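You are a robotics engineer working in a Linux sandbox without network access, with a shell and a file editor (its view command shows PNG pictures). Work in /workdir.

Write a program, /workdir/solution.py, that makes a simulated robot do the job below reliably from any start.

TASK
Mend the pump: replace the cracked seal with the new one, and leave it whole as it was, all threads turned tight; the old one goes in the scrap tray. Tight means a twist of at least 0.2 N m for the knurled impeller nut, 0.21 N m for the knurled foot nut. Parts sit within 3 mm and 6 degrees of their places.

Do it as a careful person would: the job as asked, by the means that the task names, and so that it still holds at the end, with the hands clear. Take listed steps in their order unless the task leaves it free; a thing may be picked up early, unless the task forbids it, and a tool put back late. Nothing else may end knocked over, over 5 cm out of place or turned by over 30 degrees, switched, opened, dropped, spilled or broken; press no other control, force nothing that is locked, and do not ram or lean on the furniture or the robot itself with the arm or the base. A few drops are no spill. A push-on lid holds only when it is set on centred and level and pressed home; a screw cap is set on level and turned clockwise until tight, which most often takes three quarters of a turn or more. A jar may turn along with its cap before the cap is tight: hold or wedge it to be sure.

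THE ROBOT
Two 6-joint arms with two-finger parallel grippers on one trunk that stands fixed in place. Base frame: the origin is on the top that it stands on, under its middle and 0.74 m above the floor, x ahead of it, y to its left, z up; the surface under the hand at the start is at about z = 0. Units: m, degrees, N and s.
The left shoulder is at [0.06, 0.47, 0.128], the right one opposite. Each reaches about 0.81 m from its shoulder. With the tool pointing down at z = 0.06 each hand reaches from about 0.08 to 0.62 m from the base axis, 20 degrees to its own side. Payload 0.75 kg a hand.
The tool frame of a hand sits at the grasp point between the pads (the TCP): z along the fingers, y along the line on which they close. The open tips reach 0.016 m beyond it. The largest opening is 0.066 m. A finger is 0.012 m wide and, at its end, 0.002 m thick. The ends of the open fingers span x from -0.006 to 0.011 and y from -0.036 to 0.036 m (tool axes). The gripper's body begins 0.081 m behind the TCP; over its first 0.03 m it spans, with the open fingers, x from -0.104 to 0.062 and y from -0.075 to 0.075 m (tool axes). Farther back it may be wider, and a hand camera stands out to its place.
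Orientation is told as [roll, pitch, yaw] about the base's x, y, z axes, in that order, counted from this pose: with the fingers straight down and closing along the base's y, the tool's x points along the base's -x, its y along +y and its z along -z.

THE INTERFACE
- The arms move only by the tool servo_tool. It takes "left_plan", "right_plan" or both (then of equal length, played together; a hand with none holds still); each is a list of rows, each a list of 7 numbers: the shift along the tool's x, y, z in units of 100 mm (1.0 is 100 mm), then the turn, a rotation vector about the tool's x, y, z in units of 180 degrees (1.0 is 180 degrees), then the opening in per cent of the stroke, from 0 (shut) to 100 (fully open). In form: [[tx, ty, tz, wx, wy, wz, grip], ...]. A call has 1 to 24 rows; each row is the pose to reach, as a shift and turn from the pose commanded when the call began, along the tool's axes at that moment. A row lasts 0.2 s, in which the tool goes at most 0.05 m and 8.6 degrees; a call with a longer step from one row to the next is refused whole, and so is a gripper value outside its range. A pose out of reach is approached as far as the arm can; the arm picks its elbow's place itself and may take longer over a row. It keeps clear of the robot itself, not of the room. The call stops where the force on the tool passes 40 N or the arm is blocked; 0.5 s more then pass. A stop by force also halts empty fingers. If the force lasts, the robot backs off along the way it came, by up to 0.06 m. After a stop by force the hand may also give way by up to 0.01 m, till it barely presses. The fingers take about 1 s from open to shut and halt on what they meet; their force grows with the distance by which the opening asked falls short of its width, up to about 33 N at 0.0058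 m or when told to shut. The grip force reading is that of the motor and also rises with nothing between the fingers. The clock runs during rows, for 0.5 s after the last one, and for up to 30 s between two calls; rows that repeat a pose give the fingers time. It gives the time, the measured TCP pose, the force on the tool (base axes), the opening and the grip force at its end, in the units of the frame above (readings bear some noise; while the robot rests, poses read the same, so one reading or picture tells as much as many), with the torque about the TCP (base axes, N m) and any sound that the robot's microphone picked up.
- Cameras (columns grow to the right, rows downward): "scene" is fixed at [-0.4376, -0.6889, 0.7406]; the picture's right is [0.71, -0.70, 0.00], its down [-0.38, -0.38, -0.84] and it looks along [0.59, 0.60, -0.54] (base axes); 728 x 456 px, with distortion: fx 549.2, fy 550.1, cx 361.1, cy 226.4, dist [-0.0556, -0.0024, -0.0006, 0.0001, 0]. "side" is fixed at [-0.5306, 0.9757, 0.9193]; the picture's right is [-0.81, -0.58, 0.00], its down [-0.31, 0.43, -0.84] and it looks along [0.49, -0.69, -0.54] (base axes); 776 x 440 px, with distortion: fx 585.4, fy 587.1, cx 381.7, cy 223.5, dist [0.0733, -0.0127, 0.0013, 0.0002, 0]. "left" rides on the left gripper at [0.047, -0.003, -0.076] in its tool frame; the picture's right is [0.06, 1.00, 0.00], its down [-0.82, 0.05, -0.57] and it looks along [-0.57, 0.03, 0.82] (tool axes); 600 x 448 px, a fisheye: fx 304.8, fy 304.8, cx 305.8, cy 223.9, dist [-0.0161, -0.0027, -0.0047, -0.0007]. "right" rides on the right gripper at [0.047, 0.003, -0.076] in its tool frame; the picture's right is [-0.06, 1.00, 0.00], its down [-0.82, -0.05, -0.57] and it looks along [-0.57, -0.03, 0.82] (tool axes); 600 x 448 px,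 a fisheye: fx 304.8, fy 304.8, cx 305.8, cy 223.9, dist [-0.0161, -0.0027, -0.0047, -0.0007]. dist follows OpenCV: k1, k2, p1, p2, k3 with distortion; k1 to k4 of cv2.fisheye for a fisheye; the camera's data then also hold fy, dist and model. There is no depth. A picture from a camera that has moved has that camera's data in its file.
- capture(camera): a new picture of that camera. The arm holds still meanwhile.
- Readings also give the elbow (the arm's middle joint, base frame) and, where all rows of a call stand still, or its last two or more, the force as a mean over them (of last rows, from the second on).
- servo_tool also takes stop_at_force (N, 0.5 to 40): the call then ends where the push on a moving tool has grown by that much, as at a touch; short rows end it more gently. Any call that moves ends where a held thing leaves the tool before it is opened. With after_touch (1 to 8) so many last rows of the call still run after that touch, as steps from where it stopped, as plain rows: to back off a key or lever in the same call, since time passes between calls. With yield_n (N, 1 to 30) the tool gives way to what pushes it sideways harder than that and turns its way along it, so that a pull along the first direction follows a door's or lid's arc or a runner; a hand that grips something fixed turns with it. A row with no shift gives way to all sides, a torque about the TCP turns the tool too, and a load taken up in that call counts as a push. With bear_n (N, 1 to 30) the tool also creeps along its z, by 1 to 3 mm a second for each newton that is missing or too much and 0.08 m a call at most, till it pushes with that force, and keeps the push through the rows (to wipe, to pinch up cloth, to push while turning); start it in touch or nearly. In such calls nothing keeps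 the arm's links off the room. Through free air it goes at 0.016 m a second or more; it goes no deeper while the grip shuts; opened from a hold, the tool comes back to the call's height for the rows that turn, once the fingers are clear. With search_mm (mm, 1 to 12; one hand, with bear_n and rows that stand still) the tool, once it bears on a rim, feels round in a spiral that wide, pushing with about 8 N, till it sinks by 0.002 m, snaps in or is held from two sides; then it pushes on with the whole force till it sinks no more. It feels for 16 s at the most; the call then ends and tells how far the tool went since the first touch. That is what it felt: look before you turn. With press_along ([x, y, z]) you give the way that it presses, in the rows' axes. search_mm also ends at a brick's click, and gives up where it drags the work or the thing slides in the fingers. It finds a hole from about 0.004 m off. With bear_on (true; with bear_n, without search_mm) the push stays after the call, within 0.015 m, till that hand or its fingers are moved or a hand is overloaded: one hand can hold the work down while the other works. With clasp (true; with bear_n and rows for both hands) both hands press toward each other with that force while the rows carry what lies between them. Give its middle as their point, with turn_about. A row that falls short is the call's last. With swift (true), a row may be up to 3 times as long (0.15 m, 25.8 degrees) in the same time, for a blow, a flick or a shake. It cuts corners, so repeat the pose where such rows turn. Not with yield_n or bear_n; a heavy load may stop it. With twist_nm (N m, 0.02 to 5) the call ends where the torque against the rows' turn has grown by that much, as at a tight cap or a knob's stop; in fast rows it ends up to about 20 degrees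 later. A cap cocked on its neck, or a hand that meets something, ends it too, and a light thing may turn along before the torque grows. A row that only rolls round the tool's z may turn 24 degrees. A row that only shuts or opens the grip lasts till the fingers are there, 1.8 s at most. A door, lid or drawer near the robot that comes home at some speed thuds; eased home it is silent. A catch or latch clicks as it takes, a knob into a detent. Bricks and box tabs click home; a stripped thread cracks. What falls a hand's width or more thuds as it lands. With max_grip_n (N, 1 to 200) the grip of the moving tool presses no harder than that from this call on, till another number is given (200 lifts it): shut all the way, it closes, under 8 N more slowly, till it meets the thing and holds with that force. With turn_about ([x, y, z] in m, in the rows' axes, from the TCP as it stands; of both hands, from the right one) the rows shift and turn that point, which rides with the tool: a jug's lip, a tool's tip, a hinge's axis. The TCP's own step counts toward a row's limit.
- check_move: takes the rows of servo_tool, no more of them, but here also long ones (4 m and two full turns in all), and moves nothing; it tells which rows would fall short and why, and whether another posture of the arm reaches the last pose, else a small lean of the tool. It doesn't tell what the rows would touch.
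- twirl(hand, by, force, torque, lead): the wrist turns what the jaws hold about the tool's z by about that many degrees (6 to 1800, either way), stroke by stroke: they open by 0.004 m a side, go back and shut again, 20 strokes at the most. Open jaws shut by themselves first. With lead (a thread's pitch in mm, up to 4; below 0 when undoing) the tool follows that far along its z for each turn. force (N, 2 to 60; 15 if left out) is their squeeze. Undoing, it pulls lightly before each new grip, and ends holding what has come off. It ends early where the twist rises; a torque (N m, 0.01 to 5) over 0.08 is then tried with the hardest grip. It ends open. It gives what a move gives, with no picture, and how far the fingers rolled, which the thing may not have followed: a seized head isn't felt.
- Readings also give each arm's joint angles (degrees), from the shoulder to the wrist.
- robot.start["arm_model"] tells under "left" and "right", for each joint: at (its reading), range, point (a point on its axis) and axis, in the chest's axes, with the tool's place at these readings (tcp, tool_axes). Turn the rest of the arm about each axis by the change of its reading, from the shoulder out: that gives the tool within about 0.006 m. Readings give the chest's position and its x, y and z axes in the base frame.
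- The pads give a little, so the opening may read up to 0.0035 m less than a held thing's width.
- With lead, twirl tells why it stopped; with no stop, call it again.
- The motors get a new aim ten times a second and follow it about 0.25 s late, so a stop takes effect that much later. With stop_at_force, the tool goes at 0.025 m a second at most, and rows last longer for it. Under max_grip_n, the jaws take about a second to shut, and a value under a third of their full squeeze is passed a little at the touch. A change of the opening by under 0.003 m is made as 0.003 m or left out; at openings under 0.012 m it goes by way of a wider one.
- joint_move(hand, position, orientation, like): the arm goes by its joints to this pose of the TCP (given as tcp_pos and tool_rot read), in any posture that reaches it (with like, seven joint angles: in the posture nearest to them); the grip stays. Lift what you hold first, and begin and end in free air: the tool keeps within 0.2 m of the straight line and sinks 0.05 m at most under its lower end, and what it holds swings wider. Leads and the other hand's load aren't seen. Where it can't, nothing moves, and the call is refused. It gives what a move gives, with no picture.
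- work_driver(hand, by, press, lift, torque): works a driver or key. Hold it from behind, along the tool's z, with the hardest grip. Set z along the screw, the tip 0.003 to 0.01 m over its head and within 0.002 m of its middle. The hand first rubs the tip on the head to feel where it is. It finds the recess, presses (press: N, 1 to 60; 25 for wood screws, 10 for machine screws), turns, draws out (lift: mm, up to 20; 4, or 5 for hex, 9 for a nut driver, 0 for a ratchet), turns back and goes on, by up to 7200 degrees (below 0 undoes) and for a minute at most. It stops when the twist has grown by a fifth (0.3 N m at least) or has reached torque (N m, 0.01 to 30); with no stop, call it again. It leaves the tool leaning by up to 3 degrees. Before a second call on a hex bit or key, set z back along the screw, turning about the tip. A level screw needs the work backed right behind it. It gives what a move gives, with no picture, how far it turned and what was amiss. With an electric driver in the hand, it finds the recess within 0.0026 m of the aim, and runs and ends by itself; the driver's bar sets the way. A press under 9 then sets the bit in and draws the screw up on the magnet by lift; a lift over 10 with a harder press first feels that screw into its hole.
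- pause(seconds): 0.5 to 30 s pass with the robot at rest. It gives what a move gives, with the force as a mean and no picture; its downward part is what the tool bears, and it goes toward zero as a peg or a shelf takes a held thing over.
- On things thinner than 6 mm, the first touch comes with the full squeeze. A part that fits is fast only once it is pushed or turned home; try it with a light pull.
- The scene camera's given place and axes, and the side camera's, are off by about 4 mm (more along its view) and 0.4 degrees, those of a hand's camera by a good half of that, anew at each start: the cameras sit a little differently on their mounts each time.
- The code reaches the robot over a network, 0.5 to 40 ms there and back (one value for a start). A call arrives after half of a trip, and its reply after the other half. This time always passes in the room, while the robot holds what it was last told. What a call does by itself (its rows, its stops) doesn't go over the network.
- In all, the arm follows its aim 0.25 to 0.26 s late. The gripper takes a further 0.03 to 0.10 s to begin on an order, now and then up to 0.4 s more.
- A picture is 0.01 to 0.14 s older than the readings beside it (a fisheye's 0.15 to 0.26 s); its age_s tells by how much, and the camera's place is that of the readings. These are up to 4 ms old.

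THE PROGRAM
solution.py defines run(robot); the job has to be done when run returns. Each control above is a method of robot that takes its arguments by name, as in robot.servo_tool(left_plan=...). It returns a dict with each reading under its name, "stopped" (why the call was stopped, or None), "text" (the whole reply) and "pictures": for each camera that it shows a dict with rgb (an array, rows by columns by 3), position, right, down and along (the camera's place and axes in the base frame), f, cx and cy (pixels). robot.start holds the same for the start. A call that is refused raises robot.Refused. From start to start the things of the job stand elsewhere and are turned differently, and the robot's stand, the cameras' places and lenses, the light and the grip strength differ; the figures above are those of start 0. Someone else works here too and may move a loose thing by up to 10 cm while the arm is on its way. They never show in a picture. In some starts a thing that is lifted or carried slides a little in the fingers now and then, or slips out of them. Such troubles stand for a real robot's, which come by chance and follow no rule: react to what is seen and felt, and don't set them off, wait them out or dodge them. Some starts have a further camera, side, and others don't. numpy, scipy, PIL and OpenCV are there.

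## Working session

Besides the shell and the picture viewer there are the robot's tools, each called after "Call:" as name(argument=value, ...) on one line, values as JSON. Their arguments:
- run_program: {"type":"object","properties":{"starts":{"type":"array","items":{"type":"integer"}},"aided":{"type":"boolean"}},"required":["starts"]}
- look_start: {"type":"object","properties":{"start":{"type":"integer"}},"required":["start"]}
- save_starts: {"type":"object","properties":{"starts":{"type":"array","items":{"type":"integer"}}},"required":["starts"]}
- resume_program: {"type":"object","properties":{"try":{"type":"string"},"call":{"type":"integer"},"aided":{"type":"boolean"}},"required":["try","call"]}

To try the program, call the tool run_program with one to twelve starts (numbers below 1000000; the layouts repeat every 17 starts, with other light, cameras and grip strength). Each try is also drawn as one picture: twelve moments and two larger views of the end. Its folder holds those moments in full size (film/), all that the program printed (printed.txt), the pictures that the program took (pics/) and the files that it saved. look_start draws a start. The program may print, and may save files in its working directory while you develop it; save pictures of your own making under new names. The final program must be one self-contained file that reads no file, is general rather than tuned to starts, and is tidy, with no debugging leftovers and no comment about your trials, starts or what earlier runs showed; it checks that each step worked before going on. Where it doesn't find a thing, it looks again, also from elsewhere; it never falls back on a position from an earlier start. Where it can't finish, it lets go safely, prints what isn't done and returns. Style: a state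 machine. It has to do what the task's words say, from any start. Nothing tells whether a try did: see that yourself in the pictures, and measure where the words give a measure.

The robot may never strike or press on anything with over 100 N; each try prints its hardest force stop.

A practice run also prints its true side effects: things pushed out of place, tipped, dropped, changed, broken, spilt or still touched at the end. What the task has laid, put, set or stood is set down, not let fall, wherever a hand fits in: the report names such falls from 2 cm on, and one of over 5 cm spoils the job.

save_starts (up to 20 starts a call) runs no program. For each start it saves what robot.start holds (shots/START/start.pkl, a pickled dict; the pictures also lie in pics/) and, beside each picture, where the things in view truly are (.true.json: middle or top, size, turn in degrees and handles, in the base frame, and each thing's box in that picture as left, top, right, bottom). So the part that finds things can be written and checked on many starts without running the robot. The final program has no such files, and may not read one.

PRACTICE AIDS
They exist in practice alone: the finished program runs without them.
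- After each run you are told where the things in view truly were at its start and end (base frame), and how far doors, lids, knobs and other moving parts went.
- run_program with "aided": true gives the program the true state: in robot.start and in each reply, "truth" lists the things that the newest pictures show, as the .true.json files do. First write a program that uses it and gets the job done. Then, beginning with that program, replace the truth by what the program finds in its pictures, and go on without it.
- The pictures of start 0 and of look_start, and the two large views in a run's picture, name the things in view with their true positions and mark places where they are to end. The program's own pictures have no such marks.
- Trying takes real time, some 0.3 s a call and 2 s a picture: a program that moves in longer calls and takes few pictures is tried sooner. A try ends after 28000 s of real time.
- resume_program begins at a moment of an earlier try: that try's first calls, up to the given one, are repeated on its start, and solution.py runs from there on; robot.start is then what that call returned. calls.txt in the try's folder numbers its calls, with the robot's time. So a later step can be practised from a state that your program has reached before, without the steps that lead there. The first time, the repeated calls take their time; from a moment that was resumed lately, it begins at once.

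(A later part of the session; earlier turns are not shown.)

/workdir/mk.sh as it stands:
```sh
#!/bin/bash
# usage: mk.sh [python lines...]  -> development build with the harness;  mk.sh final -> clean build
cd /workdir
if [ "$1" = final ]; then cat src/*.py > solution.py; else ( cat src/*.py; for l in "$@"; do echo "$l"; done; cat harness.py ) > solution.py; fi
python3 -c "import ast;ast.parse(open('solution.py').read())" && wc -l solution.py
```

```bash
cd /workdir && rm -rf src_053 && cp -r src src_053 && ./mk.sh && cat harness.py | head -120
```

```text
2149 solution.py
# development harness: exec'd after the sources
import pickle,sys,time,traceback,builtins,os
np.set_printoptions(suppress=True,linewidth=200)
def md(x): return ' '.join(f'{v:.1f}' for v in np.r_[x[:3]/MM,x[3:6]/DEG])
class Proxy:
    def __init__(s,r,n=0): s.r,s.n,s.t,s.start,s.Refused,s.last=r,n,0,r.start,r.Refused,None
    def __getattr__(s,k):
        f=getattr(s.r,k)
        def g(**a):
            x=f(**a); s.n+=1; s.t=x.get('t',s.t); s.last=x
            for l in x['text'].split('\n'):
                if any(w in l.lower() for w in('sound','heard','stopped','short','thud','click','crack')) and 'truth' not in l: log('   !!',k,l[:200])
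            return x
        return g
R=None; J=None; LOG=None; NV=[0]; QUIET=[0]
def log(*a): builtins.print(f'{R.n:4d} {R.t:6.0f}',*a,file=LOG,flush=True)
def print(*a): log('PRINT',*a); builtins.print(*a)
def wrap_method(cls,name,after):
    f=getattr(cls,name)
    def g(s,*a,**k):
        r=f(s,*a,**k); after(s,r,*a,**k); return r
    setattr(cls,name,g)
def _look(s,v):
    v.id=NV[0]=R.n; os.makedirs('views',exist_ok=True)
    pickle.dump(dict(rgb=cv2.imencode('.png',v.rgb)[1],f=v.focal[0],fy=v.focal[1],cx=v.centre[0],cy=v.centre[1],dist=v.dist,model='fisheye',position=v.pose[:3,3].copy(),right=v.pose[:3,0].copy(),down=v.pose[:3,1].copy(),along=v.pose[:3,2].copy(),clear=cv2.imencode('.png',v.clear)[1],hand=v.hand,opening=v.opening,job=dump(J),truth=R.last.get('truth')),open(f'views/{v.id:04d}.pkl','wb'))
    log('  look',s.side,np.round(s.tool[:3,3]/MM),f'rolled {s.rolled/DEG:.0f} tilt {180-tilt_of(s.tool)/DEG:.0f}')
def dump(job):
    rs=[job.robot]; job.robot=None
    for a in job.arms: a.robot=None
    import io
    class P(pickle.Pickler):
        def persistent_id(s,o):
            if isinstance(o,Shape): return next(k for k,v in globals().items() if v is o)
            if isinstance(o,Enum): return f'{type(o).__name__}.{o.name}'
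            if isinstance(o,type) and o in(Job,Arm,Bench,Part): return o.__name__
    b=io.BytesIO()
    st=dict(job={k:v for k,v in job.__dict__.items() if k not in('arms','rests','bench','arm','part','troubles','visits')},arms=[a.__dict__ for a in job.arms],rests=[job.rests[a] for a in job.arms],arm=job.arms.index(job.arm),
        part=None if job.part is None else job.bench.parts.index(job.part),parts=[{k:getattr(p,k) for k in ('spot','home','pose','hand_yaw','handled')} for p in job.bench.parts],bench={k:v for k,v in job.bench.__dict__.items() if k not in('arms','parts','stack','old_seal','new_seal')})
    P(b).dump(st); job.robot=rs[0]
    for a in job.arms: a.robot=rs[0]
    return b.getvalue()
def undump(b,robot):
    import io
    class U(pickle.Unpickler):
        def persistent_load(s,k): return eval(k.replace('Spot.TRAY','Spot.BENCH'))
    st=U(io.BytesIO(b)).load(); job=Job(robot if robot is not None and 'arm_model' in robot.start and len(robot.start['pictures'])>2 else type('r',(),dict(start=pickle.load(open('/workdir/shots/0/start.pkl','rb')))))
    job.robot=robot; job.__dict__.update(st['job'],robot=robot)
    for a,d,r in zip(job.arms,st['arms'],st['rests']): a.__dict__.update(d,robot=robot); job.rests[a]=r
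    job.arm=job.arms[st['arm']]; job.bench.__dict__.update(st['bench'])
    for p,d in zip(job.bench.parts,st['parts']): p.__dict__.update({'handled':True,**d})
    job.part=None if st['part'] is None else job.bench.parts[st['part']]
    return job
def install():
    wrap_method(Arm,'look',_look)
    def _fit(s,f,things,*a,**k):
        if not QUIET[0]: log('    fit',[n for n,v in globals().items() if v is things[0][0]][:1],f'sup {f.support:.2f}/{f.weakest:.2f} n {f.count}',md(f.twist))
    wrap_method(View,'fit',_fit)
    ff=Bench.find
    def find(s,view,part,*a,**k):
        QUIET[0]=1; rs=ff(s,view,part,*a,**k)
        for m,r in rs:
            f=s._fit_near(view,part,r,.003); log('    find',part.name,getattr(view,'id',0),np.round(part.middle(r)/MM),round(tilt_of(r)/DEG),f'merit {m:.2f} {f.support:.2f} {f.weakest:.2f} clutter {s._clutter(view,part,r):.2f}')
        QUIET[0]=0; return rs
    Bench.find=find
    gg=Bench.gone
    def gone(s,*a):
        QUIET[0]=1; r=gg(s,*a); QUIET[0]=0; return r
    Bench.gone=gone
    wrap_method(Arm,'settle',lambda s,r,goal,**k: log('    settle',md(difference(s.tool,goal))))
    wrap_method(Arm,'push',lambda s,r,goal: log('    push',md(difference(s.tool,goal)),f'z {s.tool[2,3]/MM:.1f} F',s.force))
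    wrap_method(Arm,'roll',lambda s,r,ang,*a,**k: log(f'    roll {ang/DEG:.0f} -> {s.rolled/DEG:.0f} T {s.torque[2]:.2f} w {s.opening/MM:.1f}',np.round(s.tool[:3,3]/MM,1),s.force) if s.grip==0 else None)
    wrap_method(Arm,'set_opening',lambda s,r,o: log(f'    shut w {s.opening/MM:.1f} z {s.tool[2,3]/MM:.1f} grip',R.last[s.side+'_grasp_force'],s.force) if o==0 else None)
    wrap_method(Job,'twist',lambda s,r: log(f'    twist {r:.2f}'))
    wrap_method(Job,'see_grip',lambda s,r,v: log('    hold',np.round(s.hold[:3,3]/MM,1),f'tilt {180-tilt_of(s.hold)/DEG:.1f}'))
    global match
    m=match
    def match(views,marks,allowed):
        p,sc=m(views,marks,allowed); log('    match',marks[0][3],len(views),np.round(p[:2,3]/MM),round(yaw_of(p)/DEG),f'{sc:.2f}'); return p,sc
def slip(way=0.0):
    a=J.arm; p=a.tool@J.hold; a.grip=100*(J.part.width+.02)/STROKE; d=a.tool[:3,:3].T@np.array([np.cos(way),np.sin(way),0])
    try: a._send([[*(d*.04*k),0,0,0,a.grip] for k in range(1,4)],a.aim)
    except Trouble: pass
    a.aim=a.angles+a.lag; a.set_opening(STROKE); a.wait(2); log('SLIP',J.part.name,np.round(p[:3,3]/MM))
    for t in R.capture(camera='scene').get('truth') or []:
        if J.part.name.split()[-1] in t['name']: log('  TRUTH',t['name'],t.get('centre'))
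    a.grip=0; a.opening=0.0
def run(robot,resume=globals().get('RESUME'),until=globals().get('UNTIL')):
    global R,J,LOG
    LOG=open('log.txt','w'); R=Proxy(robot,resume[1] if resume else 0); install(); os.makedirs('states',exist_ok=True)
    if resume:
        import glob
        R.start=dict(robot.start,pictures=dict.fromkeys(pickle.load(open(f'/workdir/runs/{resume[0]}/cams.pkl','rb'))))
        b=open(f'/workdir/runs/{resume[0]}/states/{resume[1]:04d}.pkl','rb').read(); J=undump(b,None); J.robot=R
        for a in J.arms: a.robot=R
    else: J=Job(R)
    pickle.dump(list(R.start['pictures']),open('cams.pkl','wb')); t0=time.time()
    if globals().get('EXP'):
        exec(open('/workdir/'+EXP).read(),globals()); return
    loop(until,t0)
def loop(until,t0):
    while J.state is not State.DONE:
        if not os.path.exists(f'states/{R.n:04d}.pkl'): open(f'states/{R.n:04d}.pkl','wb').write(dump(J))
        if J.state not in(State.CHOOSE,State.DELIVER): log('==',J.state.name,J.part and J.part.name,f'[{time.time()-t0:.0f}s]')
        if until and until(J): break
        was=J.state
        try: J.step()
        except Exception: log('CRASH',traceback.format_exc()); builtins.print('CRASH'); return
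        if was is State.SURVEY:
            B=J.bench
            for n,p in(('pump',B.pump),('tray',B.tray),('leaflet',B.leaflet),('seal',B.new_seal.pose)): log('  FOUND',n,None if p is None else (np.round(p[:3,3]/MM,1),round(yaw_of(p)/DEG,1)))
            for a in J.arms: log('  ERR',a.side,np.round(a.errors[:6]/DEG,1),md(a.errors[6:12]),np.round(a.errors[12:15]/MM,1),round(a.errors[15]/DEG,1))
    print('UNDONE',len(J.undone()),'troubles',sum(v for (k,_),v in J.visits.items() if k is State.RECOVER),f't {R.t:.0f} real {time.time()-t0:.0f}')
```

Call:
run_program(starts=[139,140,141,142,143,144,145,146,147,148,149,150])

```text
start 139: the program ran to its end; ended at 1511 s after 1117 calls; force stops 0; side effects: none; picture: runs/053_start139/film.png
truly, at the start (base frame, m): new seal middle [0.042, -0.161, 0.007], turned -124.0 degrees; suction plate middle [0.145, 0.0, 0.134], turned -90.0 degrees; strainer basket middle [0.145, 0.0, 0.15], turned -90.0 degrees; stud spacer middle [0.145, 0.066, 0.137], turned -90.0 degrees; stud spacer middle [0.145, -0.066, 0.137], turned -90.0 degrees; knurled foot nut middle [0.145, 0.066, 0.161], turned -90.0 degrees; knurled foot nut middle [0.145, -0.066, 0.161], turned -90.0 degrees; scrap tray top [0.176, -0.213, 0.008], turned -80.0 degrees; scrap tray middle [0.176, -0.213, 0.022], turned -80.0 degrees; drainage pump leaflet middle [0.517, 0.208, 0.133], turned -90.0 degrees
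truly, at the end (base frame, m): new seal middle [0.145, -0.001, 0.103], turned -130.0 degrees; suction plate middle [0.145, 0.0, 0.134], turned -90.0 degrees; strainer basket middle [0.146, 0.001, 0.15], turned -90.0 degrees; stud spacer middle [0.145, 0.066, 0.137], turned -92.0 degrees; stud spacer middle [0.145, -0.067, 0.137], turned -86.0 degrees; knurled foot nut middle [0.145, 0.066, 0.161], turned -27.0 degrees; knurled foot nut middle [0.145, -0.066, 0.161], turned -40.0 degrees; cracked seal middle [0.176, -0.212, 0.015], turned -102.0 degrees; scrap tray top [0.176, -0.213, 0.008], turned -80.0 degrees; drainage pump leaflet middle [0.517, 0.208, 0.133], turned -90.0 degrees; scrap tray middle [0.176, -0.213, 0.022], turned -80.0 degrees
impeller nut: tightened to 0.32 N m
fit: stopped in row 4 (left hand): the held thing left the tool; the commanded pose is now the measured one
fit: stopped in row 4 (left hand): the held thing left the tool; the commanded pose is now the measured one
fit: the spacer misses its pin
foot nut: tightened to 0.33 N m
foot nut: tightened to 0.45 N m
UNDONE 0 troubles 3 t 1511 real 1909

start 140: the program ran to its end; ended at 1444 s after 1074 calls; force stops 0; side effects: none; picture: runs/053_start140/film.png
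truly, at the start (base frame, m): new seal middle [0.065, -0.202, 0.007], turned 114.0 degrees; suction plate middle [0.145, 0.05, 0.134], turned -90.0 degrees; strainer basket middle [0.145, 0.05, 0.15], turned -90.0 degrees; stud spacer middle [0.145, 0.116, 0.137], turned -90.0 degrees; stud spacer middle [0.145, -0.016, 0.137], turned -90.0 degrees; knurled foot nut middle [0.145, 0.116, 0.161], turned -90.0 degrees; knurled foot nut middle [0.145, -0.016, 0.161], turned -90.0 degrees; scrap tray top [0.22, -0.21, 0.008], turned -90.0 degrees; scrap tray middle [0.22, -0.21, 0.022], turned -90.0 degrees; drainage pump leaflet middle [0.417, 0.267, 0.133], turned -101.0 degrees
truly, at the end (base frame, m): new seal middle [0.145, 0.05, 0.103], turned -168.0 degrees; suction plate middle [0.145, 0.049, 0.134], turned -90.0 degrees; strainer basket middle [0.145, 0.05, 0.15], turned -90.0 degrees; stud spacer middle [0.145, 0.115, 0.137], turned -90.0 degrees; stud spacer middle [0.145, -0.015, 0.137], turned -88.0 degrees; knurled foot nut middle [0.145, 0.116, 0.161], turned -36.0 degrees; knurled foot nut middle [0.145, -0.016, 0.161], turned -34.0 degrees; cracked seal middle [0.222, -0.21, 0.015], turned 80.0 degrees; scrap tray top [0.22, -0.21, 0.008], turned -90.0 degrees; drainage pump leaflet middle [0.417, 0.267, 0.133], turned -101.0 degrees; scrap tray middle [0.22, -0.21, 0.022], turned -90.0 degrees
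fetch: the new seal is not where it was
fit: the new seal misses its pin
impeller nut: tightened to 0.42 N m
foot nut: tightened to 0.37 N m
foot nut: tightened to 0.37 N m
UNDONE 0 troubles 2 t 1444 real 1862

start 141: the program ran to its end; ended at 1251 s after 948 calls; force stops 0; side effects: none; picture: runs/053_start141/film.png
truly, at the start (base frame, m): new seal middle [0.124, 0.033, 0.007], turned 28.0 degrees; suction plate middle [0.145, 0.15, 0.134], turned -90.0 degrees; strainer basket middle [0.145, 0.15, 0.15], turned -90.0 degrees; stud spacer middle [0.145, 0.216, 0.137], turned -90.0 degrees; stud spacer middle [0.145, 0.084, 0.137], turned -90.0 degrees; knurled foot nut middle [0.145, 0.216, 0.161], turned -90.0 degrees; knurled foot nut middle [0.145, 0.084, 0.161], turned -90.0 degrees; scrap tray top [0.22, -0.11, 0.008], turned -90.0 degrees; drainage pump leaflet middle [0.547, 0.376, 0.133], turned -97.0 degrees
truly, at the end (base frame, m): new seal middle [0.145, 0.15, 0.103], turned 28.0 degrees; suction plate middle [0.145, 0.15, 0.134], turned -90.0 degrees; strainer basket middle [0.145, 0.15, 0.15], turned -91.0 degrees; stud spacer middle [0.144, 0.215, 0.137], turned -92.0 degrees; knurled foot nut middle [0.145, 0.216, 0.161], turned -35.0 degrees; knurled foot nut middle [0.145, 0.084, 0.161], turned -50.0 degrees; cracked seal middle [0.223, -0.072, 0.015], turned 55.0 degrees; scrap tray top [0.22, -0.11, 0.008], turned -90.0 degrees; drainage pump leaflet middle [0.547, 0.376, 0.133], turned -97.0 degrees
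impeller nut: tightened to 0.35 N m
foot nut: tightened to 0.34 N m
foot nut: tightened to 0.40 N m
UNDONE 0 troubles 0 t 1251 real 1623

start 142: the program ran to its end; ended at 1424 s after 1022 calls; force stops 0; side effects: none; picture: runs/053_start142/film.png
truly, at the start (base frame, m): new seal middle [0.011, -0.202, 0.007], turned -144.0 degrees; suction plate middle [0.145, 0.1, 0.134], turned -90.0 degrees; strainer basket middle [0.145, 0.1, 0.15], turned -90.0 degrees; stud spacer middle [0.145, 0.166, 0.137], turned -90.0 degrees; stud spacer middle [0.145, 0.034, 0.137], turned -90.0 degrees; knurled foot nut middle [0.145, 0.166, 0.161], turned -90.0 degrees; knurled foot nut middle [0.145, 0.034, 0.161], turned -90.0 degrees; scrap tray top [0.179, -0.095, 0.008], turned 76.0 degrees; drainage pump leaflet middle [0.6, 0.321, 0.133], turned -75.0 degrees; scrap tray middle [0.179, -0.095, 0.022], turned 76.0 degrees
truly, at the end (base frame, m): suction plate middle [0.145, 0.099, 0.134], turned -90.0 degrees; strainer basket middle [0.145, 0.099, 0.15], turned -90.0 degrees; stud spacer middle [0.146, 0.166, 0.137], turned -90.0 degrees; stud spacer middle [0.145, 0.033, 0.137], turned -91.0 degrees; knurled foot nut middle [0.145, 0.166, 0.161], turned -42.0 degrees; knurled foot nut middle [0.145, 0.034, 0.161], turned -30.0 degrees; cracked seal middle [0.178, -0.094, 0.015], turned 51.0 degrees; scrap tray top [0.178, -0.094, 0.008], turned 76.0 degrees; drainage pump leaflet middle [0.6, 0.321, 0.133], turned -75.0 degrees
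impeller nut: tightened to 0.39 N m
foot nut: tightened to 0.48 N m
foot nut: tightened to 0.37 N m
UNDONE 0 troubles 0 t 1424 real 1725

start 143: the program ran to its end; ended at 1289 s after 990 calls; force stops 0; side effects: none; picture: runs/053_start143/film.png
truly, at the start (base frame, m): new seal middle [0.245, -0.016, 0.007], turned 109.0 degrees; suction plate middle [0.145, 0.1, 0.134], turned -90.0 degrees; strainer basket middle [0.145, 0.1, 0.15], turned -90.0 degrees; stud spacer middle [0.145, 0.166, 0.137], turned -90.0 degrees; stud spacer middle [0.145, 0.034, 0.137], turned -90.0 degrees; knurled foot nut middle [0.145, 0.166, 0.161], turned -90.0 degrees; knurled foot nut middle [0.145, 0.034, 0.161], turned -90.0 degrees; scrap tray top [0.22, -0.16, 0.008], turned -90.0 degrees; drainage pump leaflet middle [0.431, 0.428, 0.133], turned -87.0 degrees; scrap tray middle [0.22, -0.16, 0.022], turned -90.0 degrees
truly, at the end (base frame, m): new seal middle [0.145, 0.099, 0.103], turned 103.0 degrees; suction plate middle [0.145, 0.099, 0.134], turned -90.0 degrees; strainer basket middle [0.145, 0.099, 0.15], turned -90.0 degrees; stud spacer middle [0.145, 0.165, 0.137], turned -93.0 degrees; knurled foot nut middle [0.145, 0.166, 0.161], turned -31.0 degrees; knurled foot nut middle [0.145, 0.034, 0.161], turned -32.0 degrees; cracked seal middle [0.222, -0.159, 0.015], turned 49.0 degrees; scrap tray top [0.22, -0.16, 0.008], turned -90.0 degrees; drainage pump leaflet middle [0.431, 0.428, 0.133], turned -87.0 degrees
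impeller nut: tightened to 0.35 N m
foot nut: tightened to 0.33 N m
foot nut: tightened to 0.33 N m
UNDONE 0 troubles 0 t 1289 real 1564

start 144: the program ran to its end; ended at 1292 s after 987 calls; force stops 0; side effects: none; picture: runs/053_start144/film.png
truly, at the start (base frame, m): new seal middle [0.072, -0.084, 0.007], turned -12.0 degrees; suction plate middle [0.095, 0.1, 0.134], turned -90.0 degrees; strainer basket middle [0.095, 0.1, 0.15], turned -90.0 degrees; stud spacer middle [0.095, 0.034, 0.137], turned -90.0 degrees; knurled foot nut middle [0.095, 0.166, 0.161], turned -90.0 degrees; knurled foot nut middle [0.095, 0.034, 0.161], turned -90.0 degrees; scrap tray top [0.17, -0.16, 0.008], turned -90.0 degrees; drainage pump leaflet middle [0.362, 0.467, 0.133], turned -109.0 degrees
truly, at the end (base frame, m): new seal middle [0.095, 0.099, 0.103], turned -13.0 degrees; suction plate middle [0.095, 0.099, 0.134], turned -90.0 degrees; strainer basket middle [0.094, 0.099, 0.15], turned -90.0 degrees; stud spacer middle [0.094, 0.166, 0.137], turned -91.0 degrees; stud spacer middle [0.094, 0.034, 0.137], turned -90.0 degrees; knurled foot nut middle [0.095, 0.166, 0.161], turned -35.0 degrees; knurled foot nut middle [0.095, 0.034, 0.161], turned -41.0 degrees; cracked seal middle [0.173, -0.158, 0.015], turned 57.0 degrees; scrap tray top [0.17, -0.16, 0.008], turned -90.0 degrees; drainage pump leaflet middle [0.362, 0.467, 0.133], turned -109.0 degrees
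impeller nut: tightened to 0.39 N m
fit: the spacer does not go down
foot nut: tightened to 0.40 N m
foot nut: tightened to 0.33 N m
UNDONE 0 troubles 1 t 1292 real 1580

start 145: the program ran to its end; ended at 1305 s after 1009 calls; force stops 0; side effects: none; picture: runs/053_start145/film.png
truly, at the start (base frame, m): new seal middle [0.091, 0.1, 0.007], turned 52.0 degrees; suction plate middle [0.145, 0.0, 0.134], turned -90.0 degrees; strainer basket middle [0.145, 0.0, 0.15], turned -90.0 degrees; stud spacer middle [0.145, 0.066, 0.137], turned -90.0 degrees; stud spacer middle [0.145, -0.066, 0.137], turned -90.0 degrees; knurled foot nut middle [0.145, 0.066, 0.161], turned -90.0 degrees; knurled foot nut middle [0.145, -0.066, 0.161], turned -90.0 degrees; scrap tray top [0.22, -0.26, 0.008], turned -90.0 degrees; scrap tray middle [0.22, -0.26, 0.022], turned -90.0 degrees; drainage pump leaflet middle [0.479, 0.178, 0.133], turned -97.0 degrees
truly, at the end (base frame, m): new seal middle [0.145, 0.001, 0.103], turned 49.0 degrees; suction plate middle [0.145, -0.001, 0.134], turned -90.0 degrees; strainer basket middle [0.144, -0.001, 0.15], turned -90.0 degrees; stud spacer middle [0.145, 0.065, 0.137], turned -92.0 degrees; stud spacer middle [0.145, -0.066, 0.137], turned -87.0 degrees; knurled foot nut middle [0.145, 0.066, 0.161], turned -50.0 degrees; knurled foot nut middle [0.145, -0.066, 0.161], turned -36.0 degrees; cracked seal middle [0.222, -0.26, 0.015], turned -117.0 degrees; scrap tray top [0.22, -0.26, 0.008], turned -90.0 degrees; scrap tray middle [0.22, -0.26, 0.022], turned -90.0 degrees; drainage pump leaflet middle [0.479, 0.178, 0.133], turned -97.0 degrees
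impeller nut: tightened to 0.42 N m
fit: the spacer misses its pin
foot nut: tightened to 0.35 N m
foot nut: tightened to 0.41 N m
UNDONE 0 troubles 1 t 1306 real 1570

start 146: the program ran to its end; ended at 1278 s after 957 calls; force stops 0; side effects: none; picture: runs/053_start146/film.png
truly, at the start (base frame, m): new seal middle [0.119, -0.04, 0.007], turned -97.0 degrees; suction plate middle [0.145, 0.1, 0.134], turned -90.0 degrees; strainer basket middle [0.145, 0.1, 0.15], turned -90.0 degrees; stud spacer middle [0.145, 0.166, 0.137], turned -90.0 degrees; stud spacer middle [0.145, 0.034, 0.137], turned -90.0 degrees; knurled foot nut middle [0.145, 0.166, 0.161], turned -90.0 degrees; knurled foot nut middle [0.145, 0.034, 0.161], turned -90.0 degrees; scrap tray top [0.22, -0.16, 0.008], turned -90.0 degrees; drainage pump leaflet middle [0.535, 0.293, 0.133], turned -111.0 degrees; scrap tray middle [0.22, -0.16, 0.022], turned -90.0 degrees
truly, at the end (base frame, m): new seal middle [0.145, 0.099, 0.103], turned -97.0 degrees; suction plate middle [0.145, 0.099, 0.134], turned -90.0 degrees; strainer basket middle [0.144, 0.099, 0.15], turned -90.0 degrees; stud spacer middle [0.144, 0.165, 0.137], turned -92.0 degrees; stud spacer middle [0.144, 0.034, 0.137], turned -91.0 degrees; knurled foot nut middle [0.145, 0.166, 0.161], turned -24.0 degrees; knurled foot nut middle [0.145, 0.034, 0.161], turned -27.0 degrees; cracked seal middle [0.225, -0.161, 0.015], turned 39.0 degrees; scrap tray top [0.22, -0.16, 0.008], turned -90.0 degrees; drainage pump leaflet middle [0.535, 0.293, 0.133], turned -111.0 degrees
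impeller nut: tightened to 0.35 N m
foot nut: tightened to 0.36 N m
foot nut: tightened to 0.33 N m
UNDONE 0 troubles 0 t 1278 real 1541

start 147: the program ran to its end; ended at 1349 s after 1007 calls; force stops 0; side effects: none; picture: runs/053_start147/film.png
truly, at the start (base frame, m): new seal middle [0.082, -0.124, 0.007], turned -40.0 degrees; suction plate middle [0.145, 0.05, 0.134], turned -90.0 degrees; strainer basket middle [0.145, 0.05, 0.15], turned -90.0 degrees; stud spacer middle [0.145, 0.116, 0.137], turned -90.0 degrees; stud spacer middle [0.145, -0.016, 0.137], turned -90.0 degrees; knurled foot nut middle [0.145, 0.116, 0.161], turned -90.0 degrees; knurled foot nut middle [0.145, -0.016, 0.161], turned -90.0 degrees; scrap tray top [0.22, -0.21, 0.008], turned -90.0 degrees; scrap tray middle [0.22, -0.21, 0.022], turned -90.0 degrees; drainage pump leaflet middle [0.575, 0.233, 0.133], turned -106.0 degrees
truly, at the end (base frame, m): new seal middle [0.145, 0.049, 0.103], turned -40.0 degrees; suction plate middle [0.145, 0.049, 0.134], turned -90.0 degrees; strainer basket middle [0.145, 0.051, 0.15], turned -90.0 degrees; stud spacer middle [0.145, 0.116, 0.137], turned -92.0 degrees; stud spacer middle [0.146, -0.016, 0.137], turned -88.0 degrees; knurled foot nut middle [0.145, 0.116, 0.161], turned -27.0 degrees; knurled foot nut middle [0.145, -0.016, 0.161], turned 120.0 degrees; cracked seal middle [0.219, -0.213, 0.015], turned 45.0 degrees; scrap tray top [0.22, -0.21, 0.008], turned -90.0 degrees; scrap tray middle [0.22, -0.21, 0.022], turned -90.0 degrees; drainage pump leaflet middle [0.575, 0.233, 0.133], turned -106.0 degrees
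impeller nut: tightened to 0.32 N m
foot nut: tightened to 0.33 N m
foot nut: tightened to 0.34 N m
UNDONE 0 troubles 0 t 1349 real 1731

start 148: the program ran to its end; ended at 1410 s after 1033 calls; force stops 0; side effects: none; picture: runs/053_start148/film.png
truly, at the start (base frame, m): new seal middle [-0.005, -0.208, 0.007], turned -2.0 degrees; suction plate middle [0.145, 0.0, 0.134], turned -90.0 degrees; strainer basket middle [0.145, 0.0, 0.15], turned -90.0 degrees; stud spacer middle [0.145, -0.066, 0.137], turned -90.0 degrees; knurled foot nut middle [0.145, 0.066, 0.161], turned -90.0 degrees; knurled foot nut middle [0.145, -0.066, 0.161], turned -90.0 degrees; scrap tray top [0.22, -0.26, 0.008], turned -90.0 degrees; scrap tray middle [0.22, -0.26, 0.022], turned -90.0 degrees; drainage pump leaflet middle [0.535, 0.171, 0.133], turned -90.0 degrees
truly, at the end (base frame, m): new seal middle [0.145, 0.001, 0.103], turned -5.0 degrees; suction plate middle [0.144, 0.0, 0.134], turned -90.0 degrees; strainer basket middle [0.145, 0.0, 0.15], turned -90.0 degrees; stud spacer middle [0.144, 0.066, 0.137], turned -92.0 degrees; knurled foot nut middle [0.145, 0.066, 0.161], turned -44.0 degrees; knurled foot nut middle [0.145, -0.066, 0.161], turned -64.0 degrees; cracked seal middle [0.221, -0.259, 0.015], turned -104.0 degrees; scrap tray top [0.22, -0.26, 0.008], turned -90.0 degrees; scrap tray middle [0.22, -0.26, 0.022], turned -90.0 degrees
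lift_off: stopped in row 3 (right hand): the held thing left the tool; the commanded pose is now the measured one
fit: stopped in row 4 (left hand): the held thing left the tool; the commanded pose is now the measured one
impeller nut: tightened to 0.39 N m
foot nut: tightened to 0.34 N m
foot nut: tightened to 0.39 N m
UNDONE 0 troubles 2 t 1410 real 1706

start 149: the program ran to its end; ended at 1338 s after 1011 calls; force stops 0; side effects: none; picture: runs/053_start149/film.png
truly, at the start (base frame, m): new seal middle [0.156, -0.009, 0.007], turned -29.0 degrees; suction plate middle [0.145, 0.1, 0.134], turned -90.0 degrees; strainer basket middle [0.145, 0.1, 0.15], turned -90.0 degrees; stud spacer middle [0.145, 0.166, 0.137], turned -90.0 degrees; stud spacer middle [0.145, 0.034, 0.137], turned -90.0 degrees; knurled foot nut middle [0.145, 0.166, 0.161], turned -90.0 degrees; knurled foot nut middle [0.145, 0.034, 0.161], turned -90.0 degrees; scrap tray top [0.22, -0.16, 0.008], turned -90.0 degrees; drainage pump leaflet middle [0.512, 0.357, 0.133], turned -92.0 degrees; scrap tray middle [0.22, -0.16, 0.022], turned -90.0 degrees
truly, at the end (base frame, m): new seal middle [0.145, 0.1, 0.103], turned -37.0 degrees; suction plate middle [0.145, 0.1, 0.134], turned -90.0 degrees; strainer basket middle [0.144, 0.099, 0.15], turned -90.0 degrees; stud spacer middle [0.145, 0.165, 0.137], turned -92.0 degrees; stud spacer middle [0.145, 0.033, 0.137], turned -91.0 degrees; knurled foot nut middle [0.145, 0.166, 0.161], turned -52.0 degrees; knurled foot nut middle [0.145, 0.034, 0.161], turned -46.0 degrees; cracked seal middle [0.222, -0.159, 0.015], turned 10.0 degrees; scrap tray top [0.22, -0.16, 0.008], turned -90.0 degrees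; drainage pump leaflet middle [0.512, 0.357, 0.133], turned -92.0 degrees; scrap tray middle [0.22, -0.16, 0.022], turned -90.0 degrees
impeller nut: tightened to 0.36 N m
fit: the spacer does not go down
foot nut: tightened to 0.57 N m
foot nut: tightened to 0.38 N m
UNDONE 0 troubles 1 t 1338 real 1674

start 150: the program ran to its end; ended at 1382 s after 1041 calls; force stops 0; side effects: none; picture: runs/053_start150/film.png
truly, at the start (base frame, m): new seal middle [0.048, 0.132, 0.007], turned -8.0 degrees; suction plate middle [0.145, 0.1, 0.134], turned -90.0 degrees; strainer basket middle [0.145, 0.1, 0.15], turned -90.0 degrees; stud spacer middle [0.145, 0.166, 0.137], turned -90.0 degrees; stud spacer middle [0.145, 0.034, 0.137], turned -90.0 degrees; knurled foot nut middle [0.145, 0.166, 0.161], turned -90.0 degrees; knurled foot nut middle [0.145, 0.034, 0.161], turned -90.0 degrees; scrap tray top [0.22, -0.16, 0.008], turned -90.0 degrees; drainage pump leaflet middle [0.408, 0.295, 0.133], turned -96.0 degrees; scrap tray middle [0.22, -0.16, 0.022], turned -90.0 degrees
truly, at the end (base frame, m): new seal middle [0.145, 0.1, 0.103], turned 10.0 degrees; suction plate middle [0.146, 0.1, 0.134], turned -90.0 degrees; strainer basket middle [0.146, 0.099, 0.15], turned -90.0 degrees; stud spacer middle [0.145, 0.166, 0.137], turned -89.0 degrees; stud spacer middle [0.145, 0.033, 0.137], turned -91.0 degrees; knurled foot nut middle [0.145, 0.166, 0.161], turned -40.0 degrees; knurled foot nut middle [0.145, 0.034, 0.161], turned -25.0 degrees; cracked seal middle [0.216, -0.159, 0.015], turned -35.0 degrees; scrap tray top [0.22, -0.16, 0.008], turned -90.0 degrees; drainage pump leaflet middle [0.408, 0.295, 0.133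], turned -96.0 degrees; scrap tray middle [0.22, -0.16, 0.022], turned -90.0 degrees
fetch: stopped in row 2 (right hand): the held thing left the tool; the commanded pose is now the measured one
impeller nut: tightened to 0.32 N m
foot nut: tightened to 0.40 N m
foot nut: tightened to 0.34 N m
UNDONE 0 troubles 1 t 1382 real 1722
```

```bash
cd /workdir && grep -E "==|PRINT|!!|CRASH" runs/053_start142/log.txt | head -80; echo; grep -nE "== (FIT|SCREW_DOWN|TIGHTEN|CHECK) foot nut" runs/053_start147/log.txt; awk '/== FIT foot nut/{f=1} f' runs/053_start147/log.txt | grep -E "==|roll|twist|PRINT|fit " | cut -c1-150 | head -120
```

```text
   0      0 == SURVEY None [0s]
  72    110 == SEARCH new seal [192s]
 162    264 == UNSCREW foot nut [361s]
 204    349 == PARK foot nut [458s]
 220    372 == UNSCREW foot nut [489s]
 269    457 == PARK foot nut [595s]
 286    477 == LIFT_OFF strainer [625s]
 299    491 == PARK strainer [638s]
 315    508 == LIFT_OFF spacer [660s]
 325    519 == PARK spacer [673s]
 342    538 == LIFT_OFF spacer [701s]
 353    552 == PARK spacer [714s]
 370    570 == LIFT_OFF suction plate [738s]
 380    582 == PARK suction plate [752s]
 395    601 == UNSCREW impeller nut [779s]
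 436    685 == PARK impeller nut [879s]
 453    705 == LIFT_OFF impeller [913s]
 463    716 == PARK impeller [926s]
 480    734 == LIFT_OFF cracked seal [951s]
 490    745 == SCRAP cracked seal [962s]
 515    774 == FETCH new seal [997s]
 533    797 == PARK new seal [1015s]
 547    812 == FETCH new seal [1031s]
 562    831 == FIT new seal [1046s]
 589    859 == CHECK new seal [1076s]
 593    863 == FETCH impeller [1080s]
 605    876 == FIT impeller [1093s]
 630    900 == CHECK impeller [1125s]
 634    904 == FETCH impeller nut [1130s]
 647    918 == FIT impeller nut [1145s]
 662    934 == SCREW_DOWN impeller nut [1167s]
 690    998    !! servo_tool stopped in row 14 (left hand): the torque grew by the amount asked; the commanded pose is now the measured one
 690    998 == TIGHTEN impeller nut [1228s]
 701   1009 PRINT impeller nut: tightened to 0.39 N m
 701   1009 == CHECK impeller nut [1240s]
 705   1012 == FETCH suction plate [1245s]
 718   1030 == FIT suction plate [1263s]
 745   1059 == CHECK suction plate [1300s]
 749   1062 == FETCH spacer [1306s]
 762   1077 == FIT spacer [1322s]
 784   1098 == CHECK spacer [1352s]
 788   1102 == FETCH spacer [1356s]
 801   1118 == FIT spacer [1370s]
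 826   1143 == CHECK spacer [1402s]
 830   1146 == FETCH strainer [1407s]
 846   1164 == FIT strainer [1421s]
 868   1185 == CHECK strainer [1448s]
 872   1188 == FETCH foot nut [1454s]
 886   1204 == FIT foot nut [1468s]
 904   1223 == SCREW_DOWN foot nut [1492s]
 933   1287    !! servo_tool stopped in row 13 (left hand): the torque grew by the amount asked; the commanded pose is now the measured one
 933   1287 == TIGHTEN foot nut [1556s]
 941   1296 PRINT foot nut: tightened to 0.48 N m
 941   1296 == CHECK foot nut [1566s]
 945   1299 == FETCH foot nut [1570s]
 958   1317 == FIT foot nut [1586s]
 976   1340 == SCREW_DOWN foot nut [1613s]
1009   1409    !! servo_tool stopped in row 13 (left hand): the torque grew by the amount asked; the commanded pose is now the measured one
1009   1409 == TIGHTEN foot nut [1711s]
1016   1417 PRINT foot nut: tightened to 0.37 N m
1016   1417 == CHECK foot nut [1719s]
1020   1420 == WITHDRAW None [1723s]
1022   1424 PRINT UNDONE 0 troubles 0 t 1424 real 1725

651: 855   1109 == FIT foot nut [1427s]
667: 871   1125 == SCREW_DOWN foot nut [1449s]
689: 901   1192 == TIGHTEN foot nut [1522s]
695: 908   1200 == CHECK foot nut [1531s]
708: 929   1224 == FIT foot nut [1557s]
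726: 950   1248 == SCREW_DOWN foot nut [1586s]
752: 990   1330 == TIGHTEN foot nut [1677s]
759:1001   1341 == CHECK foot nut [1712s]
 855   1109 == FIT foot nut [1427s]
 860   1115   look left [150. 115. 200.] rolled -159 tilt 0
 860   1115     fit ['FOOT_NUT'] sup 0.77/0.66 n 135 -0.3 0.2 -0.0 -0.0 0.8 0.0
 860   1115     fit ['FOOT_NUT'] sup 0.76/0.66 n 135 -0.4 0.2 0.0 -0.1 0.9 0.0
 860   1115     fit ['BODY'] sup 0.88/0.83 n 196 0.4 -0.1 -0.8 0.1 0.0 -0.0
 863   1117   look left [150. 116. 192.] rolled -159 tilt 1
 863   1117     fit ['FOOT_NUT'] sup 0.76/0.65 n 135 0.1 0.0 -0.1 -0.1 0.3 0.0
 863   1117     fit ['FOOT_NUT'] sup 0.75/0.65 n 135 0.1 0.0 -0.1 -0.2 0.4 0.0
 863   1117     fit ['BODY'] sup 0.95/0.93 n 164 0.0 0.1 -0.1 0.0 0.0 0.0
 871   1125 == SCREW_DOWN foot nut [1449s]
 872   1129     roll 320 -> 160 T 0.08 w 26.3 [148.3 115.1 179.6] [-0.5 -4.3 10.2]
 878   1141     roll 320 -> 160 T 0.02 w 26.3 [148.2 115.2 182.4] [-0.4 -3.9  0.9]
 882   1150     roll 320 -> 160 T -0.01 w 25.9 [148.3 114.9 181.4] [-1.8  1.1  0. ]
 886   1160     roll 320 -> 160 T -0.01 w 26.3 [148.7 114.9 180.6] [-0.9  0.8  0.1]
 890   1169     roll 320 -> 160 T 0.03 w 26.3 [148.9 114.6 179.5] [-0.9 -0.4  0. ]
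 896   1181     roll 320 -> 160 T 0.08 w 25.9 [148.  115.9 178.7] [ 2.  -4.  -0.4]
 901   1192     roll 320 -> 97 T -0.25 w 26.3 [147.1 115.2 176.5] [ 0.6 -0.3  0.3]
 901   1192 == TIGHTEN foot nut [1522s]
 905   1197     twist 0.02
 908   1200     roll 3 -> -33 T 0.35 w 25.9 [149.4 114.5 176.4] [ 2.1 -8.4  3.2]
 908   1200 PRINT foot nut: tightened to 0.33 N m
 908   1200 == CHECK foot nut [1531s]
 912   1203   look left [149. 115. 204.] rolled -33 tilt 0
 912   1203     fit ['BODY'] sup 0.82/0.82 n 306 -0.8 -0.5 0.3 -0.1 0.0 -0.1
 912   1203     fit ['FOOT_NUT'] sup 0.71/0.66 n 127 -0.2 -0.1 -1.5 0.7 0.3 -0.0
 912   1203 == FETCH foot nut [1536s]
 919   1213   look right [ 362. -158.   74.] rolled 4 tilt 1
 919   1213     fit ['FOOT_NUT'] sup 0.72/0.66 n 127 0.1 0.7 -2.1 -0.0 -0.0 -0.0
 922   1216   look right [ 362. -158.   56.] rolled 4 tilt 1
 922   1216     fit ['FOOT_NUT'] sup 0.80/0.75 n 127 0.0 -0.0 -0.2 -0.1 -0.1 -0.0
 929   1224 == FIT foot nut [1557s]
 935   1234   look right [153. -16. 198.] rolled -158 tilt 0
 935   1234     fit ['FOOT_NUT'] sup 0.75/0.70 n 130 1.4 0.2 1.3 -0.1 0.8 0.0
 935   1234     fit ['FOOT_NUT'] sup 0.76/0.75 n 133 1.4 0.3 1.3 -0.0 2.3 0.0
 935   1234     fit ['BODY'] sup 0.76/0.71 n 203 0.0 0.2 -0.9 -0.0 0.1 -0.1
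 940   1238   look right [149. -18. 195.] rolled -158 tilt 1
 940   1238     fit ['FOOT_NUT'] sup 0.79/0.75 n 131 0.0 0.0 0.0 -0.1 0.6 0.0
 940   1238     fit ['FOOT_NUT'] sup 0.80/0.76 n 132 0.1 0.0 -0.1 -0.1 1.0 0.0
 940   1238     fit ['BODY'] sup 0.73/0.68 n 214 -0.0 0.3 -0.1 0.0 0.0 -0.0
 950   1248 == SCREW_DOWN foot nut [1586s]
 951   1252     roll 320 -> 161 T 0.03 w 25.9 [148.7 -17.9 183.6] [ 0.3  0.3 10.6]
 959   1265     roll 320 -> 160 T 0.06 w 26.3 [148.1 -16.4 181.8] [0.7 5.9 1. ]
 963   1276     roll 320 -> 160 T 0.02 w 26.3 [148.2 -16.3 181.5] [ 1.6 12.5  5. ]
 968   1287     roll 320 -> 160 T 0.05 w 25.9 [147.9 -16.1 180.7] [ 1.2 11.2  1.6]
 976   1300     roll 320 -> 160 T -0.01 w 26.6 [147.8 -14.7 179.6] [2.3 8.1 3.7]
 980   1310     roll 320 -> 160 T 0.04 w 25.9 [147.9 -15.5 177.6] [-0.8 -4.3 -0.4]
 984   1320     roll 320 -> 160 T 0.00 w 25.9 [147.8 -15.9 176.2] [-1.   0.  -0.7]
 990   1330     roll 320 -> -12 T -0.28 w 26.6 [148.1 -17.3 175.1] [-0.8  1.5 -1.4]
 990   1330 == TIGHTEN foot nut [1677s]
 994   1335     twist 0.05
1000   1340     roll 3 -> -32 T 0.32 w 25.9 [147.8 -15.1 176.2] [2.7 9.1 6.7]
1001   1341     roll 3 -> -29 T 0.39 w 25.9 [147.8 -15.  176. ] [ 1.8 11.2  6.6]
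1001   1341 PRINT foot nut: tightened to 0.34 N m
1001   1341 == CHECK foot nut [1712s]
1005   1345   look right [148. -16. 206.] rolled -29 tilt 0
1005   1345     fit ['BODY'] sup 0.84/0.83 n 482 0.2 -0.1 -0.5 -0.1 -0.0 -0.0
1005   1345     fit ['FOOT_NUT'] sup 0.74/0.69 n 126 0.4 -0.7 -1.1 -0.9 -0.7 0.0
1005   1345 == WITHDRAW None [1728s]
1007   1349 PRINT UNDONE 0 troubles 0 t 1349 real 1731
```

View /workdir/runs/053_start142/film.png

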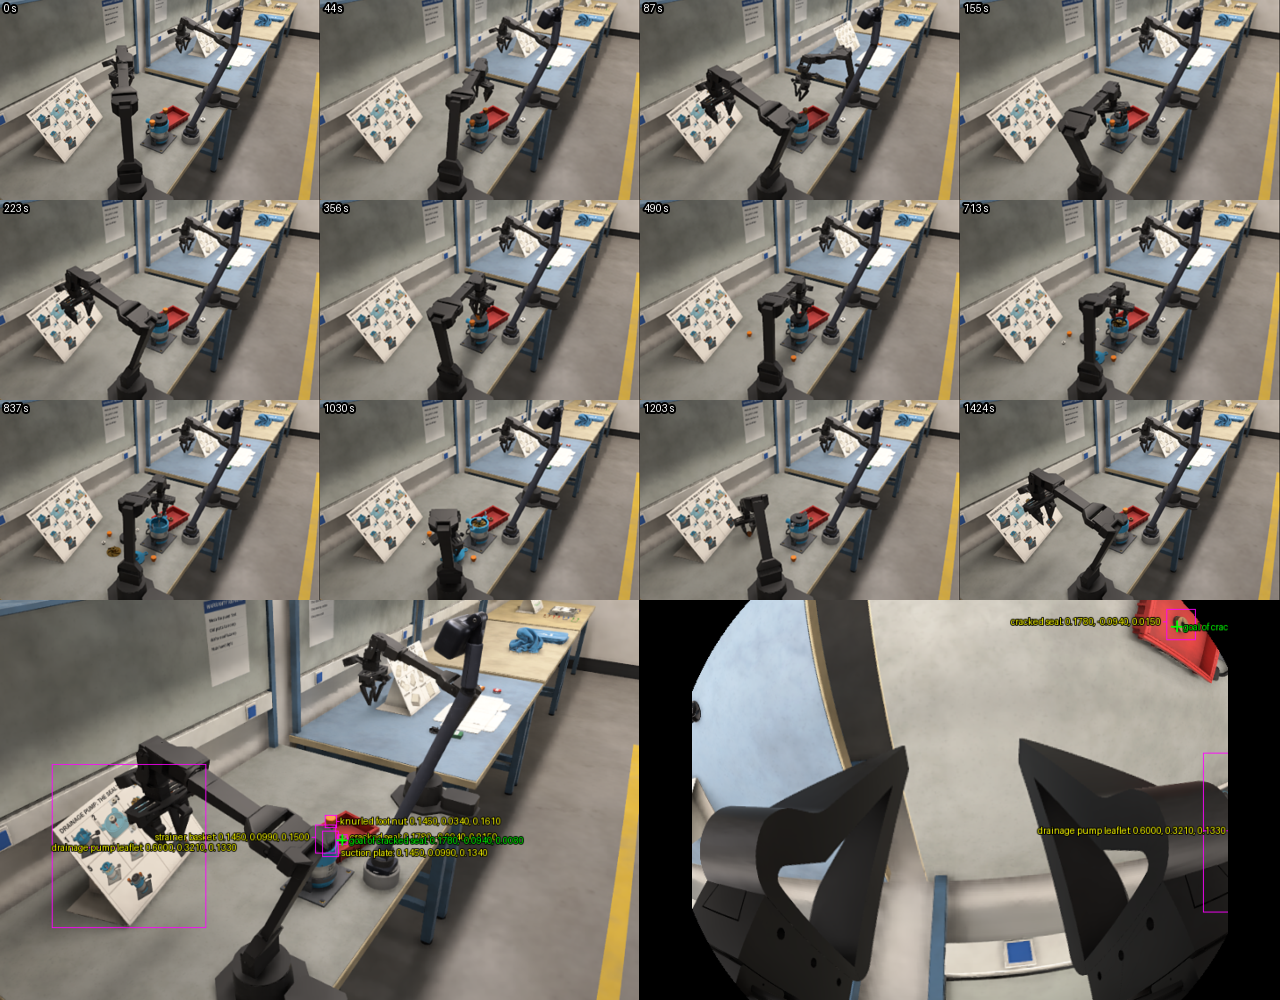

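```bash
cd /workdir && cat crop.py; ls runs/053_start142/views | awk -F. '$1>=550 && $1<=640' | tr '\n' ' '; python3 crop.py "[('053_start142',593,(145,100,105)),('053_start147',1005,(145,-16,155))]" 2 90 3; ls -la v/a.png
```

```text
exec(open('env.py').read())
# usage: crop.py "[(run,n,(x,y,z)|None)]" cols half zoom  -> crops round a point (default: the job's part)
items=eval(sys.argv[1]); cols=int(sys.argv[2]); h=int(sys.argv[3]); z=float(sys.argv[4]); ims=[]
for run,n,p in items:
    v,j=lv(run,n); p=j.part.middle(j.part.pose) if p is None else np.array(p)*MM
    c=v.project(p); im=cv2.getRectSubPix(np.ascontiguousarray(v.rgb[:,:,::-1]),(2*h,2*h),tuple(map(float,c))); ims.append(cv2.resize(im,None,fx=z,fy=z,interpolation=cv2.INTER_CUBIC))
mont(ims,'v/a.png',cols,1.0,[i[1] for i in items])
0554.pkl 0557.pkl 0567.pkl 0570.pkl 0593.pkl 0598.pkl 0601.pkl 0610.pkl 0613.pkl 0634.pkl 0640.pkl -rw-r--r-- 1 agent agent 558884 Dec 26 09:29 v/a.png
```

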